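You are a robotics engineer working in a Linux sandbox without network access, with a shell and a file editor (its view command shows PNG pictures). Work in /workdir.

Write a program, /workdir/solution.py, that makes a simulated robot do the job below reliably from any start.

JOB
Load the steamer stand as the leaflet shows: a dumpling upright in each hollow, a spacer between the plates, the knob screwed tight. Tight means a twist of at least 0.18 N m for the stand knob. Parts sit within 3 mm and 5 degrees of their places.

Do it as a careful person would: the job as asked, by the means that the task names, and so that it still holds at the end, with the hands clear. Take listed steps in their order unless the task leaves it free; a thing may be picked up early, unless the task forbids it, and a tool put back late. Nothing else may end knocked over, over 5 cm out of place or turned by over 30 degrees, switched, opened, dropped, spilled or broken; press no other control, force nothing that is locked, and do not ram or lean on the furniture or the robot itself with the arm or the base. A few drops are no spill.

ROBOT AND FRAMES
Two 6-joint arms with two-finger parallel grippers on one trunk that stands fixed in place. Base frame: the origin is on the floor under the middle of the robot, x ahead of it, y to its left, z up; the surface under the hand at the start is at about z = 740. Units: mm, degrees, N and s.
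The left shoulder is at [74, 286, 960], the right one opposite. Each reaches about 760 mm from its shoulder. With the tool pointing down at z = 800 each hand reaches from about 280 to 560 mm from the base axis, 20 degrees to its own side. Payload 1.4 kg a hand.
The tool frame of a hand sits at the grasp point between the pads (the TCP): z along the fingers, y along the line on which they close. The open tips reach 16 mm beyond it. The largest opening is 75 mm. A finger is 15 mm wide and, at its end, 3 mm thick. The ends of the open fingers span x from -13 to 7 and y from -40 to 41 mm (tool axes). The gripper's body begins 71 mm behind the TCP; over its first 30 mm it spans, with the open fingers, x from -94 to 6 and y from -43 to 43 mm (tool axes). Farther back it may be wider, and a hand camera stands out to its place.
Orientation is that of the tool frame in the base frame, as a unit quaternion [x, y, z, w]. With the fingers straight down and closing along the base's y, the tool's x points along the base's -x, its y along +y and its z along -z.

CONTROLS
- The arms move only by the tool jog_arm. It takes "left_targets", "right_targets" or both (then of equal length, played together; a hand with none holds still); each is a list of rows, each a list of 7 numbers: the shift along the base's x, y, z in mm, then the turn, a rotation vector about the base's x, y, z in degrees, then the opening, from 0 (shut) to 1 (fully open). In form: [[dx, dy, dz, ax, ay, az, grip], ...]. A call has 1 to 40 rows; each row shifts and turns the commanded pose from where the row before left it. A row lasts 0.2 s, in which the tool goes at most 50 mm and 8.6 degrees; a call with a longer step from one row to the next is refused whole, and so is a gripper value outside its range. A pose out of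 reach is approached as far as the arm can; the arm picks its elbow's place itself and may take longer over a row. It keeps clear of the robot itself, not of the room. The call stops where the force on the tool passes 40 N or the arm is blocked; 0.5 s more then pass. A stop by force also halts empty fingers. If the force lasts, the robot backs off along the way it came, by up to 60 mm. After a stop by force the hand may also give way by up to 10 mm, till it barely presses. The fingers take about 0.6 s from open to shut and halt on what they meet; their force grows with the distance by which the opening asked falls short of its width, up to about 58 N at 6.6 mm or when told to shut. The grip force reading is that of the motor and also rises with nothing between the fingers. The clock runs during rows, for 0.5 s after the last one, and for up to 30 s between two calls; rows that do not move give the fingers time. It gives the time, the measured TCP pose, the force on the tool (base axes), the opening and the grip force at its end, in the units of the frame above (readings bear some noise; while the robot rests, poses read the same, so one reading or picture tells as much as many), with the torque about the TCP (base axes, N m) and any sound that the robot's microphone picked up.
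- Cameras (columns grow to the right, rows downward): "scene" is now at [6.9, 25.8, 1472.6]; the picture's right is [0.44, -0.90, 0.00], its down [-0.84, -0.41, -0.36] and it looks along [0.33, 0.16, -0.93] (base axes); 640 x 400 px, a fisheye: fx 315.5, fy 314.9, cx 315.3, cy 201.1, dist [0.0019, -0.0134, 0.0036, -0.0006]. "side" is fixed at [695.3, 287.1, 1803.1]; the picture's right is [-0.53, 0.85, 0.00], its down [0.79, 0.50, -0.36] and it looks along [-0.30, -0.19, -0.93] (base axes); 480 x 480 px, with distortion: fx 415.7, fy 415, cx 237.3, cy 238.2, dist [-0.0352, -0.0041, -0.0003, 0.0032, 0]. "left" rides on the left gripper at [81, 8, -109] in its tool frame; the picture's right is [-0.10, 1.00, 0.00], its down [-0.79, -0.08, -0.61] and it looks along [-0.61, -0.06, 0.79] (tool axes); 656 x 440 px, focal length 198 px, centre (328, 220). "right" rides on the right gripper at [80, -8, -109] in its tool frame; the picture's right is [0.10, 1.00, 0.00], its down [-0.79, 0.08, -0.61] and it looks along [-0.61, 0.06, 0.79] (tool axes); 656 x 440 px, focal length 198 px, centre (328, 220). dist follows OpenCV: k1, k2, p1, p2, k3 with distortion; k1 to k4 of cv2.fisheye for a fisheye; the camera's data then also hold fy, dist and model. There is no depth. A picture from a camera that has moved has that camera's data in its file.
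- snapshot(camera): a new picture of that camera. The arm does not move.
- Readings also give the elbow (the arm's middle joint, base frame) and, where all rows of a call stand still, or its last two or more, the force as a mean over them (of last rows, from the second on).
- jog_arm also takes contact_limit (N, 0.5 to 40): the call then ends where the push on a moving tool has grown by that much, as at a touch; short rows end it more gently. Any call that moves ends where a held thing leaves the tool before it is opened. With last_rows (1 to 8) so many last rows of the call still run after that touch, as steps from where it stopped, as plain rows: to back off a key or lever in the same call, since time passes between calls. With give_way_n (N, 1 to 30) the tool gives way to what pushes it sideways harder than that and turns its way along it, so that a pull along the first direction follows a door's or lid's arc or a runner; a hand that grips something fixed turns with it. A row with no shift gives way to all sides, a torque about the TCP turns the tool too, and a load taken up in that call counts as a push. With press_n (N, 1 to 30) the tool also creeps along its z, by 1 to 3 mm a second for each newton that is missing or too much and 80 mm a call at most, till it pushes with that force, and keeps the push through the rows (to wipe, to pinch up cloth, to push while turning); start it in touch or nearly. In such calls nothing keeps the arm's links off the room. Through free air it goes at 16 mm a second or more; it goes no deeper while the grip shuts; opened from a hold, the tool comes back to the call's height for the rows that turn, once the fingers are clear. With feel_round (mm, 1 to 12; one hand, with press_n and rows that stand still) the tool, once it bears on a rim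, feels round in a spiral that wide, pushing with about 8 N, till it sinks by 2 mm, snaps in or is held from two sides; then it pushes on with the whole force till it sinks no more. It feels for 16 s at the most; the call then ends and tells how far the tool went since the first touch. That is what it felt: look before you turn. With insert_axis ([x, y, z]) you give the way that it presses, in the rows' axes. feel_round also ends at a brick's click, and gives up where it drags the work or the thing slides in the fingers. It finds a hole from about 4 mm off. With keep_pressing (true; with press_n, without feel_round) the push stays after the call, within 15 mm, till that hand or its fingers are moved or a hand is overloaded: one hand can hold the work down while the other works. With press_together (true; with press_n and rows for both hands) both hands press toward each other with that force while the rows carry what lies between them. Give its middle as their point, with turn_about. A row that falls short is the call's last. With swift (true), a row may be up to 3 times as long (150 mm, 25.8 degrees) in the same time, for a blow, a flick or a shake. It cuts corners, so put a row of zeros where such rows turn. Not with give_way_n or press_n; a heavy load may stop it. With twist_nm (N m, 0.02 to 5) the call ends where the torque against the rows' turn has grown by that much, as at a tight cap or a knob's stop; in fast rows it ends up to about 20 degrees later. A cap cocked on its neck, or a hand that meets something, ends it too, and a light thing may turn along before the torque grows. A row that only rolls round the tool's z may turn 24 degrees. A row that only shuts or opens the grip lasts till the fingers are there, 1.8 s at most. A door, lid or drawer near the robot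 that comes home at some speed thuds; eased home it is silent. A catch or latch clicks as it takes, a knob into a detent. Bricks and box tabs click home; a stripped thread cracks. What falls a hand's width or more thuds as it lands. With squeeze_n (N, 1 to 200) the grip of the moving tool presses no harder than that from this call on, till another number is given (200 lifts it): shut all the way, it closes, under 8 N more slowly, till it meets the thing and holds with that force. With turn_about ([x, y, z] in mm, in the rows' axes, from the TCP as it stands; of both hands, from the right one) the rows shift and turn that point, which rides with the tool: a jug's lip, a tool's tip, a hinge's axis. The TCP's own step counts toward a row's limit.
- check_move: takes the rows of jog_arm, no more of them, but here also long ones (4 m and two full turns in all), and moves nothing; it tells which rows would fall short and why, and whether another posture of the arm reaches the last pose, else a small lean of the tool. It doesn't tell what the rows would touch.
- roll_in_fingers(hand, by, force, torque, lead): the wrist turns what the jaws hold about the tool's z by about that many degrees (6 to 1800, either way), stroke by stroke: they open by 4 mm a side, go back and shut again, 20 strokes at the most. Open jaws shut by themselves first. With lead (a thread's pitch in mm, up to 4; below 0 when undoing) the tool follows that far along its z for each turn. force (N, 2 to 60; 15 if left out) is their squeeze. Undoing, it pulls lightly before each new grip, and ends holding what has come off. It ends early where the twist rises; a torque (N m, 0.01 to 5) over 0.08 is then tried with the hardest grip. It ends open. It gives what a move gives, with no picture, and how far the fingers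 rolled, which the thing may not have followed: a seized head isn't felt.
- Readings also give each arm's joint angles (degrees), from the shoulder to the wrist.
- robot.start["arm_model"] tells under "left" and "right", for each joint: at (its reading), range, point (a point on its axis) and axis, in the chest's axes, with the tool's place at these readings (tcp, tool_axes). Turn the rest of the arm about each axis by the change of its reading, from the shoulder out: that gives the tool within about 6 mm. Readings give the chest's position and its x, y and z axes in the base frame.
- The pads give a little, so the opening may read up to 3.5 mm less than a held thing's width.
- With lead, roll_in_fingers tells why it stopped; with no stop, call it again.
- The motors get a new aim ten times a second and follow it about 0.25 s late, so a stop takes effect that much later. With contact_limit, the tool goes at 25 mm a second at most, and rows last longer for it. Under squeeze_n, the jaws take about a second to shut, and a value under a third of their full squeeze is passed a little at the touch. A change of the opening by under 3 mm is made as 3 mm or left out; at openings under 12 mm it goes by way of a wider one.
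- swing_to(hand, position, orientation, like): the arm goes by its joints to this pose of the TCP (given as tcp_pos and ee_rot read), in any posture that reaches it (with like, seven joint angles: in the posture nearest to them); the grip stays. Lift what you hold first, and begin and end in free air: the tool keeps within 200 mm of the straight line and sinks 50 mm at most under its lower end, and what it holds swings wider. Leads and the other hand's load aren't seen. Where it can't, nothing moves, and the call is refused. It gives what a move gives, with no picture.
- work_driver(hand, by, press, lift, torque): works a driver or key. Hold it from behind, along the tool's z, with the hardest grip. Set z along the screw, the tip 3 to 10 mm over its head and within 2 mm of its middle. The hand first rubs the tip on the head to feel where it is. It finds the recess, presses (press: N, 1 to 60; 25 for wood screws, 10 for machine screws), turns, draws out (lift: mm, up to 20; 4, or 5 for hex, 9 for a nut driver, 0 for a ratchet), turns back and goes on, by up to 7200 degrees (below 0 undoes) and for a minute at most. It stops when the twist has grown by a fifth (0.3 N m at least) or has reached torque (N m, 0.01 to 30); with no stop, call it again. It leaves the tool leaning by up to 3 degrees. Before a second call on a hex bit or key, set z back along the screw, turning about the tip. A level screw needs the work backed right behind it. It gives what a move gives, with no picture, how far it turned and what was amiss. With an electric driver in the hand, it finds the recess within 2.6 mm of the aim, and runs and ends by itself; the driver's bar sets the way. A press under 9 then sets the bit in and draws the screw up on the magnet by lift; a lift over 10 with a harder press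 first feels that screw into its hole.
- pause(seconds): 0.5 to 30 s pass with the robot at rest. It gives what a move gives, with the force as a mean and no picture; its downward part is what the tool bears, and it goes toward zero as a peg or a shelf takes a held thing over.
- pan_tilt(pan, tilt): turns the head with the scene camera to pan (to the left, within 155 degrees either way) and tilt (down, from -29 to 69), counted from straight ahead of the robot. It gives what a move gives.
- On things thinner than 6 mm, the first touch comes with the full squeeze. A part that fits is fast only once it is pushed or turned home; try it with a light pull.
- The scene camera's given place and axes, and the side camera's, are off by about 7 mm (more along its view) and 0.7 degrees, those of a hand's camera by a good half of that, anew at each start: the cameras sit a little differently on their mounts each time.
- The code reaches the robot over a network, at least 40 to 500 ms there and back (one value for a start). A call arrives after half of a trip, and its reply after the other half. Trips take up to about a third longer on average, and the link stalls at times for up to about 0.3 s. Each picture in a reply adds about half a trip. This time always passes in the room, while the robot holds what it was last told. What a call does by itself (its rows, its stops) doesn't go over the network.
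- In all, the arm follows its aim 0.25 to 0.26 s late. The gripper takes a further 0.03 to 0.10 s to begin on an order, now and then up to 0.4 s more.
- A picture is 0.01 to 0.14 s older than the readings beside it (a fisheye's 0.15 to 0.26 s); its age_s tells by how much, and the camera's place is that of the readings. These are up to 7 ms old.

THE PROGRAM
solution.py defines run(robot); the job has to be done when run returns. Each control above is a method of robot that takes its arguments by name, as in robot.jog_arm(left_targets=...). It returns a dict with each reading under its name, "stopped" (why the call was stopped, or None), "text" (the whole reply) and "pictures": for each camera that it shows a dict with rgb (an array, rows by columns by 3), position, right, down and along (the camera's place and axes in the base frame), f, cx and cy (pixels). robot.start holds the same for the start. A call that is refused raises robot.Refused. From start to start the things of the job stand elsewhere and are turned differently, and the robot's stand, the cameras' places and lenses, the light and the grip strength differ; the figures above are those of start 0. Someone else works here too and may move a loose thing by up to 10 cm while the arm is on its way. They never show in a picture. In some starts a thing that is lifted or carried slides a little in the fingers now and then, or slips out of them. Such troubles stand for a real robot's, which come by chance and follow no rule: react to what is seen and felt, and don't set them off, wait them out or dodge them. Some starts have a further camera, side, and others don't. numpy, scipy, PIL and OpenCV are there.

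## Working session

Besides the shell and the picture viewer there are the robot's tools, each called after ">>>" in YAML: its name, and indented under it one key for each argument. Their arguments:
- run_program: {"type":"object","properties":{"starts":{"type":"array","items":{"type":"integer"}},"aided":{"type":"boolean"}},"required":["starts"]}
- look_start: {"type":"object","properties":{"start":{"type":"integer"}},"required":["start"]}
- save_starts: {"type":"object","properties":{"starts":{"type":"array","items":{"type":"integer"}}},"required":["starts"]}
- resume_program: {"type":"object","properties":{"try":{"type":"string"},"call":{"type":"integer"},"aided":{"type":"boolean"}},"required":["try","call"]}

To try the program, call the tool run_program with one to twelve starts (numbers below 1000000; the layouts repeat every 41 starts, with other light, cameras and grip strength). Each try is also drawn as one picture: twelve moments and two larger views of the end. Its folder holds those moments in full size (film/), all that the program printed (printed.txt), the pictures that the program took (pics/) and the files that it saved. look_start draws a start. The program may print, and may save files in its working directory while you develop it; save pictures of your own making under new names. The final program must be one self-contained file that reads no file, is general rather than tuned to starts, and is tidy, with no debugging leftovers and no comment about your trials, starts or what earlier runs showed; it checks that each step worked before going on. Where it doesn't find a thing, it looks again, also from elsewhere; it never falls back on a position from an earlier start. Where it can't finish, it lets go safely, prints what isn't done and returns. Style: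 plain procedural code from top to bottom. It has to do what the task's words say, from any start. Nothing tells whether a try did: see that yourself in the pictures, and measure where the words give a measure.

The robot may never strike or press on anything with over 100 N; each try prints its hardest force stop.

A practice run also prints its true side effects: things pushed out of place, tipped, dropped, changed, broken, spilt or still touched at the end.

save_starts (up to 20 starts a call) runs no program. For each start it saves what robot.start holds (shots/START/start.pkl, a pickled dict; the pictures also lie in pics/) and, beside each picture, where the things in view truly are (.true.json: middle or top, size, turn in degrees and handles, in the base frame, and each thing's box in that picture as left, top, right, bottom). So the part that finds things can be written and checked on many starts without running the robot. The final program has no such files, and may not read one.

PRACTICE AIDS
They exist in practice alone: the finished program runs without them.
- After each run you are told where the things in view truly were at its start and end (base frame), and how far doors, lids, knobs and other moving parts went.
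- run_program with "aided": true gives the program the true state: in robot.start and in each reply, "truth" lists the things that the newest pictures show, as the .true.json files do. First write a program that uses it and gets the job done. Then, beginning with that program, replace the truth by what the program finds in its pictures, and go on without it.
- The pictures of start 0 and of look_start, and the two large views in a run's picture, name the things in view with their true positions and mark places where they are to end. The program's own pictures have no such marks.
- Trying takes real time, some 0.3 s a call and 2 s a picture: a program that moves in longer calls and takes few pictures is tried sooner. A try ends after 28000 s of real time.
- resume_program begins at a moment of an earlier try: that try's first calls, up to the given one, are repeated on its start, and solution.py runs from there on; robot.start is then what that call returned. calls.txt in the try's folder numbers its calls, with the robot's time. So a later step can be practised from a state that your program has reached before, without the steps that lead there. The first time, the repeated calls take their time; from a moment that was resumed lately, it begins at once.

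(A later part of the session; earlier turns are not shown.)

```bash
cd /workdir && ls && wc -l src/*.py && cat build.sh
```

```text
aik.py
ba0.py
bak
build.sh
cl.py
devlib.py
dn.py
ed.py
ex1.py
ex2.py
ex3.py
ex4.py
ex5.py
ex6.py
ex7.py
ex8.py
ex9.py
fd1.py
fit0.py
fit1.py
fr0.py
fr1.py
fr2.py
g1.py
g2.py
g3.py
g4.py
g5.py
gr.py
gz.py
kin.py
lg.py
lst.py
nz.py
nz2.py
o0.txt
o1.txt
o2.txt
off.py
pics
pl.pkl
pl0.py
pl1.py
pl2.py
pl3.py
pl4.py
pl5.py
q1.py
q2.py
q3.py
q4.py
q5.py
rp.py
runs
shots
show.py
sight9.pkl
sl.py
slam0.py
solution.py
src
start0
t1.py
t2.py
t3.py
t4.py
tr.py
v
vw.py
    93 src/dev.py
   227 src/p1_kin.py
   193 src/p2_motion.py
   305 src/p3_calib.py
   364 src/p4_things.py
   223 src/p5_plan.py
   399 src/p6_skills.py
   486 src/p7_job.py
  2290 total
#!/bin/bash
# ./build.sh            -> final program; ./build.sh FILE -> dev build with FILE as main (defines body(robot))
cd /workdir
if [ -z "$1" ]; then cat src/p*.py > solution.py
else (cat src/p*.py src/dev.py $1; echo; echo "def run(robot): dev_run(robot, body)") > solution.py; fi
python3 -c "import ast;ast.parse(open('solution.py').read())" && wc -l solution.py
```

```bash
cd /workdir && cat src/p6_skills.py
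```

```text
# ---------------------------------------------------------------- what is where

def in_tool(thing, tool):
    return new_thing(thing.kind, (thing.place - tool[0]) @ tool[1], tool[1].T @ thing.axes)


def in_room(load, tool):
    return new_thing(load.kind, tool[0] + tool[1] @ load.place, tool[1] @ load.axes)


def yaw_of(thing):
    return bearing(thing.axes[:, 0])


def stack(kind=None):
    """The parts that are in their places, from the bottom up."""
    return sorted((thing for thing in W.things if thing.done and kind in (None, thing.kind)), key=lambda thing: thing.place[2])


def loose(kind):
    return [thing for thing in obstacles() if thing.kind == kind and not thing.done]


def lies_on(plate, kind, place):
    return plate.kind == "plate" and kind in FALLEN and length((plate.place - place)[:2]) < RADIUS["plate"]


def astray():
    """Loose parts that lie on a plate."""
    return [thing for thing in obstacles() if not thing.done and any(lies_on(other, thing.kind, thing.place) for other in obstacles())]


def seat():
    """Where the next part comes to rest on the rod."""
    return W.stand.place + UP * sum(HEIGHT[thing.kind] for thing in stack() if thing.kind in ("stand", "plate", "spacer"))


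def rod_top():
    return W.stand.place + HEIGHT["rod"] * UP


def hollows():
    return on_thing(stack("plate")[-1], HOLLOWS)


def empty_hollows():
    return [n for n, base in enumerate(hollows()) if all(length(thing.place - base) > 10 for thing in stack("dumpling"))]


def sits_right(dumpling, within=2.3):
    return lean_of(dumpling) < 20 and length(hollows() - dumpling.place).min() < within


def held_things(view):
    arm = W.arms.get(view.camera)
    return [in_room(arm.load, view.tool)] if arm and arm.load else []


def in_the_way(view, kind, place, but=None):
    """What may hide a part at a place or blur its outline; of a plate that it lies on, only the hub."""
    level = support_height(kind, place)
    others = [other for other in with_rod(obstacles(but)) if other.place[2] + HEIGHT[other.kind] > level]
    return [new_thing("spacer", other.place + 4 * UP) if lies_on(other, kind, place) else other for other in others] + held_things(view)


def lose(thing):
    """Forget a part that is not where it was thought to be; it will be searched for."""
    W.things.remove(thing)
    W.lost_at = thing.place


def spot(view, thing):
    """Refine where a loose thing is and which way up. Says whether the picture shows that."""
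    others = in_the_way(view, thing.kind, waist_of(thing), thing)
    on_steel = thing.kind == "dumpling" and any(lies_on(other, thing.kind, thing.place) for other in obstacles())
    found, seen, fits = fit_outline(view, thing, SLIDING, others)
    good = seen > 0.3 and fits > 0.6 and not on_steel
    found, score = found if good else thing, 0
    if thing.kind == "plate" and good:
        found, score = fit_holes(view, found, SLIDING_AND_SPINNING, others)
        found, good = new_thing("plate", at_height(found.place, thing.place[2]), about(2, yaw_of(found))), score >= 8
    elif thing.kind == "dumpling":
        pleated, score = fit_pleats(view, found, square(6 if good else 9), others)
        found, good = (pleated, True) if score > PLEATED else (found, good and thing.sure and length(found.place - thing.place) < 5)
    elif thing.kind in FALLEN:
        good = good and thing.sure
    if not good and thing.kind in FALLEN:
        found = identify(view, thing.kind, waist_of(found), others)
        good = found is not None
    note("spot", thing.kind, good, good and (found.place, found.place - thing.place, round(lean_of(found))), "%.2f %.2f %.2f" % (seen, fits, score), "doubt %.2f" % view.doubt, vs_truth(found or thing))
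    if good:
        thing.place, thing.axes, thing.sure = found.place, found.axes, True
    return good


def spot_or_lose(view, thing):
    """Spot a part, from other sides if something is there that this picture does not show well. Says whether it did."""
    if spot(view, thing):
        return True
    pixels = project(view, waist_of(thing) + square(4, 2)[None])
    if thing.kind in FALLEN and sample((view.grades["table"] + view.grades["leaf"]).astype(np.float32), pixels, 0).mean() < 0.6:
        if any(spot(other, thing) for other in views_of(waist_of(thing))):
            return False
    lose(thing)
    W.mirages.append(thing)
    raise Trouble(f"the {thing.kind} is not where it was")


def spot_stand(view):
    """Refine where the stand is, by its top plate once it has one. Says whether that worked."""
    before, top = W.stand.place, (stack("plate") or [W.stand])[-1]
    above = [thing for thing in stack() if thing.place[2] >= top.place[2]]
    if top is W.stand:
        found, seen, fits = fit_outline(view, top, SLIDING, obstacles(top) + held_things(view))
        good = seen > 0.45 and fits > 0.55
        found = found if length(found.place - before) > 2.5 else top
        note("stand", found.place - before, "%.2f %.2f" % (seen, fits), "doubt %.2f" % view.doubt, vs_truth(found))
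    else:
        others = above[1:] + [new_thing("rod", before)] + held_things(view)
        found, holes = fit_holes(view, top, SLIDING_AND_SPINNING, others)
        good = holes >= 7
        if not good:
            found, holes = fit_holes(view, top, SLIDING_AND_SPINNING, others, 22)
            good = holes >= 10
        note("stack", found.place - top.place, "%.1f" % (yaw_of(found) - yaw_of(top)), holes, "doubt %.2f" % view.doubt, vs_truth(found))
    if good and (view.doubt < 1.2 or length(found.place - top.place) > 6):
        spin = about(2, yaw_of(found) - yaw_of(top))
        for thing in above:
            thing.place, thing.axes = before + spin @ (thing.place - before), spin @ thing.axes
        for thing in stack():
            thing.place = thing.place + (found.place - before) * [1, 1, 0]
    return good


def still_holds(arm):
    return -(13 if arm.load.kind == "dumpling" else 4.5) < arm.width - HOLDS[arm.load.kind].width < 3


def fit_held_plate(view, plate):
    """Fit the holes of a plate that may have slid, tipped or turned in the fingers."""
    changes = [np.r_[-down * UP, tip * view.tool[1][:, 1]] for down in (0, 4, 8) for tip in (0, 4, -4)]
    guesses = [moved(plate, change, view.tool[0]) for change in changes]
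    return max((fit_holes(view, guess, 5 * np.eye(6), yaws=np.arange(-18, 19.0)) for guess in guesses), key=lambda fit: fit[1])


def check_load(arm, view, standing=False):
    """Measure how the part sits in the fingers: where it stands as they shut, or later how far it has slid down."""
    load, held = arm.load, in_room(arm.load, view.tool)
    if not still_holds(arm):
        raise Trouble(f"the {load.kind} has left the fingers")
    across = view.tool[1][:, 1]
    along = np.cross(across, UP) if standing else UP
    if load.kind == "plate":
        found, holes = fit_held_plate(view, held)
        good = holes >= 8
        note("holes", holes)
    elif load.kind == "dumpling":
        reach = np.arange(-5, 5.1, 0.5) if standing else np.arange(-15, 5, 0.5)
        shifts = np.array([far * along + aside * across for far in reach for aside in np.arange(-1.5, 2, 0.5)])
        found, score = fit_pleats(view, held, shifts, squash=np.eye(3) - (1 - arm.width / 36.4) * np.outer(across, across))
        good = score > PLEATED
        note("pleats %.2f" % score)
    else:
        found, seen, fits = fit_outline(view, held, np.c_[[30 * along, 5 * across], np.zeros((2, 3))])
        good = seen > 0.15 and fits > 0.5
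        note("outline %.2f %.2f" % (seen, fits))
    note("in hand", load.kind, good, (found.place - held.place) @ np.array([along, across]).T, turn_of(found.axes @ held.axes.T), arm.width, arm.pinch, vs_truth(held))
    if load.kind == "plate" and not good:
        raise Trouble("the plate has shifted in the fingers")
    shown = unit(held.place - view.place)[2] < -0.35 if standing else abs(found.place - held.place)[2] > 2
    if good and (shown or load.kind == "plate"):
        found = in_tool(found, view.tool)
        load.place, load.axes = found.place, found.axes


# ---------------------------------------------------------------- taking and putting

def hover_over(arm, thing, load, heading):
    """Go over a part and look at it. Says whether it stands as the plan took it to."""
    make_room_for(arm)
    jaws(arm, HOLDS[thing.kind].width + HOLDS[thing.kind].slack)
    place, axes = pose_for(load, thing.place, heading)
    travel(arm, place + HOVER * UP, axes)
    before = new_thing(thing.kind, thing.place, thing.axes)
    if not spot_or_lose(look(arm), thing):
        return False
    spin = wrap(yaw_of(thing) - yaw_of(before), 90) if thing.kind == "plate" else 0
    return length(thing.place - before.place) < 10 and thing.axes[:, 2] @ before.axes[:, 2] > 0.95 and abs(spin) < 4


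def grip(arm, thing, load):
    """Shut the jaws on a part, which they centre between them."""
    jaws(arm, 0, HOLDS[thing.kind].squeeze)
    view = look(arm)
    arm.load = in_tool(thing, view.tool)
    note("grip", arm.load.place - load.place, arm.width, arm.pinch)
    arm.load.place[1], arm.load.tilt, arm.load.thing = load.place[1], load.tilt, thing
    check_load(arm, view, standing=True)


def take(arm, thing, load, heading):
    place, axes = off_the_deck(*pose_for(load, thing.place, heading))
    come_down(arm, place, axes, (2.5, 2.2), load.place)
    grip(arm, thing, load)
    arm.bears = WEIGHT[thing.kind]
    glide(arm, place + HOVER * UP, axes, 0.3)
    check_load(arm, look(arm))


def let_go(arm, base):
    thing, hold, held = arm.load.thing, HOLDS[arm.load.kind], in_room(arm.load, tool_pose(arm))
    thing.place, thing.axes = base, about(2, yaw_of(held))
    if arm.load.tilt is not None:
        axes = about(2, bearing(held.axes[:, 2])) @ about(1, FALLEN[thing.kind][0]) if lean_of(held) > 55 else np.eye(3)
        thing.place, thing.axes, thing.sure = resting(thing.kind, waist_of(held), axes).place, axes, False
    arm.load, arm.bears = None, 0.0
    jaws(arm, hold.width + hold.slack / 2)
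    return thing


def lift_clear(arm, least=HOVER):
    """Lift the hand by the least height and on till it and its load are clear; straight up, if the arm reaches."""
    place, axes = tool_pose(arm)
    inward = -toward(bearing(place - arm.foot))
    places = np.array([place + up * UP + back * inward for back in (0, 25) for up in np.arange(least, 200, 10)])
    spare, gaps = clearance(arm, places, np.tile(axes, (len(places), 1, 1)), max(arm.opening, arm.width), obstacles(), arm.load)
    merits = np.where(spare > 0.5, np.minimum(gaps, 14) - length((places - place)[:, :2]), -99)
    glide(arm, places[np.argmax(merits.round(3))], axes, 0.3)


def put_down(arm, base, heading):
    """Put the part on the table or the leaf."""
    place, axes = pose_for(arm.load, base, heading)
    travel(arm, place + HOVER * UP, axes)
    check_load(arm, look(arm))
    glide(arm, *pose_for(arm.load, base + 8 * UP, heading))
    touch_down(arm, *pose_for(arm.load, base, heading))
    thing = let_go(arm, base)
    lift_clear(arm)
    spot_or_lose(look(arm), thing)


def look_at_stand(arm, place, axes):
    """Find the stand from beside a pose over it, where the load does not hide it."""
    target = on_thing(stack("plate")[-1], STEAM_HOLES) if stack("plate") else on_thing(W.stand, CLOUDS["stand"][:72:3])
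    offsets = [[way, out, 0, 0, tilt] for way in range(-32, 33, 8) for out in (0, -70, 50) for tilt in (0, 15)]
    places, attitudes = node_poses(arm, as_node(arm, place, axes) + offsets)
    spare, gaps = clearance(arm, places, attitudes, arm.width, obstacles(), arm.load)
    options = []
    for n in np.flatnonzero((spare > 3) & (gaps > 12)):
        view = Record(**{**vars(arm.view), "tool": (places[n], attitudes[n]), "width": arm.width})
        view.place, view.axes = lens_pose(arm, arm.errors, *view.tool)
        share = sample(in_sight(view, held_things(view)), project(view, target)[None], 0).mean()
        detour = length(places[n] - place) + length(places[n] - tool_pose(arm)[0])
        options.append((0.5 * detour + 3 * offsets[n][4] - 700 * min(share, 0.85), n))
    for _, n in sorted(options)[:10:3]:
        with suppress(NoWay):
            travel(arm, places[n], attitudes[n])
            view = look(arm)
            if arm.load:
                check_load(arm, view)
            if spot_stand(view):
                return
    W.stand_lost, W.lost_at = True, W.stand.place
    raise Trouble("the stand is not where it was")


def onto_rod(arm, heading):
    """Lower the held part over the rod's end; where it lands on that instead, try a little to each side."""
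    def pose(up, aside=0):
        return pose_for(arm.load, rod_top() + aside + up * UP, heading)

    look_at_stand(arm, *pose(22))
    travel(arm, *pose(22))
    check_load(arm, look(arm))
    for aside in np.vstack([np.zeros(3), 2.2 * toward(heading + np.array([0, 180, 90, 270]))]):
        come_down(arm, *pose(4, aside), (1.1, 3), arm.load.place)
        glide(arm, *pose(-11, aside), 0.1, False)
        view = look(arm)
        check_load(arm, view)
        depth = rod_top()[2] - in_room(arm.load, view.tool).place[2]
        note("entered %.1f" % depth, aside, miss_of(arm, *pose(-11, aside)), arm.force)
        if depth > 3.5:
            arm.load.place = arm.load.place - aside @ view.tool[1]
            return
    raise Trouble(f"the {arm.load.kind} keeps missing the rod")


def thread_on(arm, heading, yaw=None):
    """Lower a spacer, or a plate with its hollows turned to yaw, down the rod."""
    onto_rod(arm, heading)
    base = seat()
    if yaw is not None:
        heading += wrap(yaw - yaw_of(in_room(arm.load, pose_for(arm.load, base, heading))), 90)
    glide(arm, *pose_for(arm.load, base + 6 * UP, heading), 0.25, False)
    touch_down(arm, *pose_for(arm.load, base, heading))
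    let_go(arm, base).done = True
    leave_rod(arm)


def leave_rod(arm):
    lift_clear(arm, max(HOVER, rod_top()[2] + 20 - tool_pose(arm)[0][2]))
    if not spot_stand(look(arm)):
        look_at_stand(arm, *tool_pose(arm))


def nest(arm, number, heading):
    """Set a dumpling into a hollow of the top plate."""
    def pose(up):
        return off_the_deck(*pose_for(arm.load, hollows()[number] + up * UP, heading))

    travel(arm, *pose(HOVER))
    view = look(arm)
    check_load(arm, view)
    if not spot_stand(view):
        look_at_stand(arm, *pose(HOVER + 40))
        travel(arm, *pose(HOVER))
    come_down(arm, *pose(2.0), (1.4, 1.8), arm.load.place)
    dumpling = let_go(arm, hollows()[number])
    lift_clear(arm)
    view = look(arm)
    spot_stand(view)
    dumpling.place, dumpling.sure = hollows()[number], False
    spot_or_lose(view, dumpling)
    note("NESTED", dumpling.place - hollows()[number], vs_truth(dumpling))
    dumpling.done = sits_right(dumpling)
    if not dumpling.done:
        raise Trouble("the dumpling does not sit right in its hollow")


# ---------------------------------------------------------------- screwing

PITCH, THREAD_LENGTH, TIGHT = 1.25, 7.0, 0.38  # the twist read for tight leaves room for the joints' friction


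def stroke_range(arm, load):
    """The first and last heading of the longest clockwise stroke that the arm can give the knob."""
    headings = bearing(W.stand.place - arm.foot) + np.arange(120, -121, -5.0)
    solids = [thing for thing in obstacles() if thing.kind != "knob"]
    spare = spare_angle(arm, motor_angles(arm, *pose_for(load, seat(), headings)))
    good = (spare > 5) & np.isfinite(heading_costs(arm, load, seat(), 30, HOLDS["knob"].slack, solids, headings))
    runs = [run[good[run]] for run in np.split(np.arange(len(good)), np.flatnonzero(np.diff(good)) + 1)]
    run = max(runs, key=len)
    return (headings[run[0]], headings[run[-1]]) if len(run) else (0.0, 0.0)


def stroke(arm, first, last):
    """Turn the gripped knob, in ever smaller steps as it nears its seat. Says whether it is tight.

    The hand presses down meanwhile: only its friction on the table keeps the stand from turning along.
    """
    heading, twist = first, 0.0
    base = in_room(arm.load, tool_pose(arm)).place
    while heading > last and twist < TIGHT:
        arm.bears = -2.4 if twist > 0.13 or W.turned > 1500 else -0.8
        step = min(12 if twist > 0.13 else 28 if W.turned > 1500 else 80, heading - last)
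        heading, W.turned = heading - step, W.turned + step
        glide(arm, *pose_for(arm.load, at_height(W.stand.place, base[2]), heading), 1.2 if step > 30 else 0.7, False)
        twist = arm.torque[2]
        note("turn %d" % W.turned, in_room(arm.load, tool_pose(arm)).place - seat(), arm.force, arm.torque)
    arm.bears = 0.0
    glide(arm, *pose_for(arm.load, at_height(W.stand.place, base[2]), heading + 10 * twist), 0.7, False)
    return twist >= TIGHT


def screw_tight(arm, load):
    """Screw the knob down, stroke by stroke."""
    knob, (first, last) = stack("knob")[0], stroke_range(arm, load)

    def base():
        return seat() + max(THREAD_LENGTH - PITCH * W.turned / 360, 0) * UP

    while W.turned < 3600:
        if not arm.load:
            if not spot_stand(look(arm)):
                leave_rod(arm)
                travel(arm, *pose_for(load, base() + 30 * UP, first))
            glide(arm, *pose_for(load, base() + 2 * UP, first))
            knob.place = base()
            grip(arm, knob, load)
        tight = stroke(arm, first + wrap(bearing(tool_pose(arm)[1][:, 1]) - 90 - first), last)
        let_go(arm, base())
        jaws(arm, HOLDS["knob"].width + HOLDS["knob"].slack)
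        if tight:
            break
        headings = np.linspace(last, first - 8, 60)
        follow(arm, through(arm, *pose_for(load, base() + 2 * UP, headings)), 1.4)
    lift_clear(arm, 20)
    view = look(arm)
    spot_stand(view)
    found, seen, fits = fit_outline(view, new_thing("knob", seat()), SINKING)
    note("KNOB", found.place - seat(), "%.2f %.2f" % (seen, fits), W.turned, vs_truth(found))
    if not tight:
        raise Trouble("the knob turns without getting tight")
    if fits > 0.5 and found.place[2] > seat()[2] + 3.5:
        raise Trouble("the knob jams above the top plate")
    W.tight = True
```

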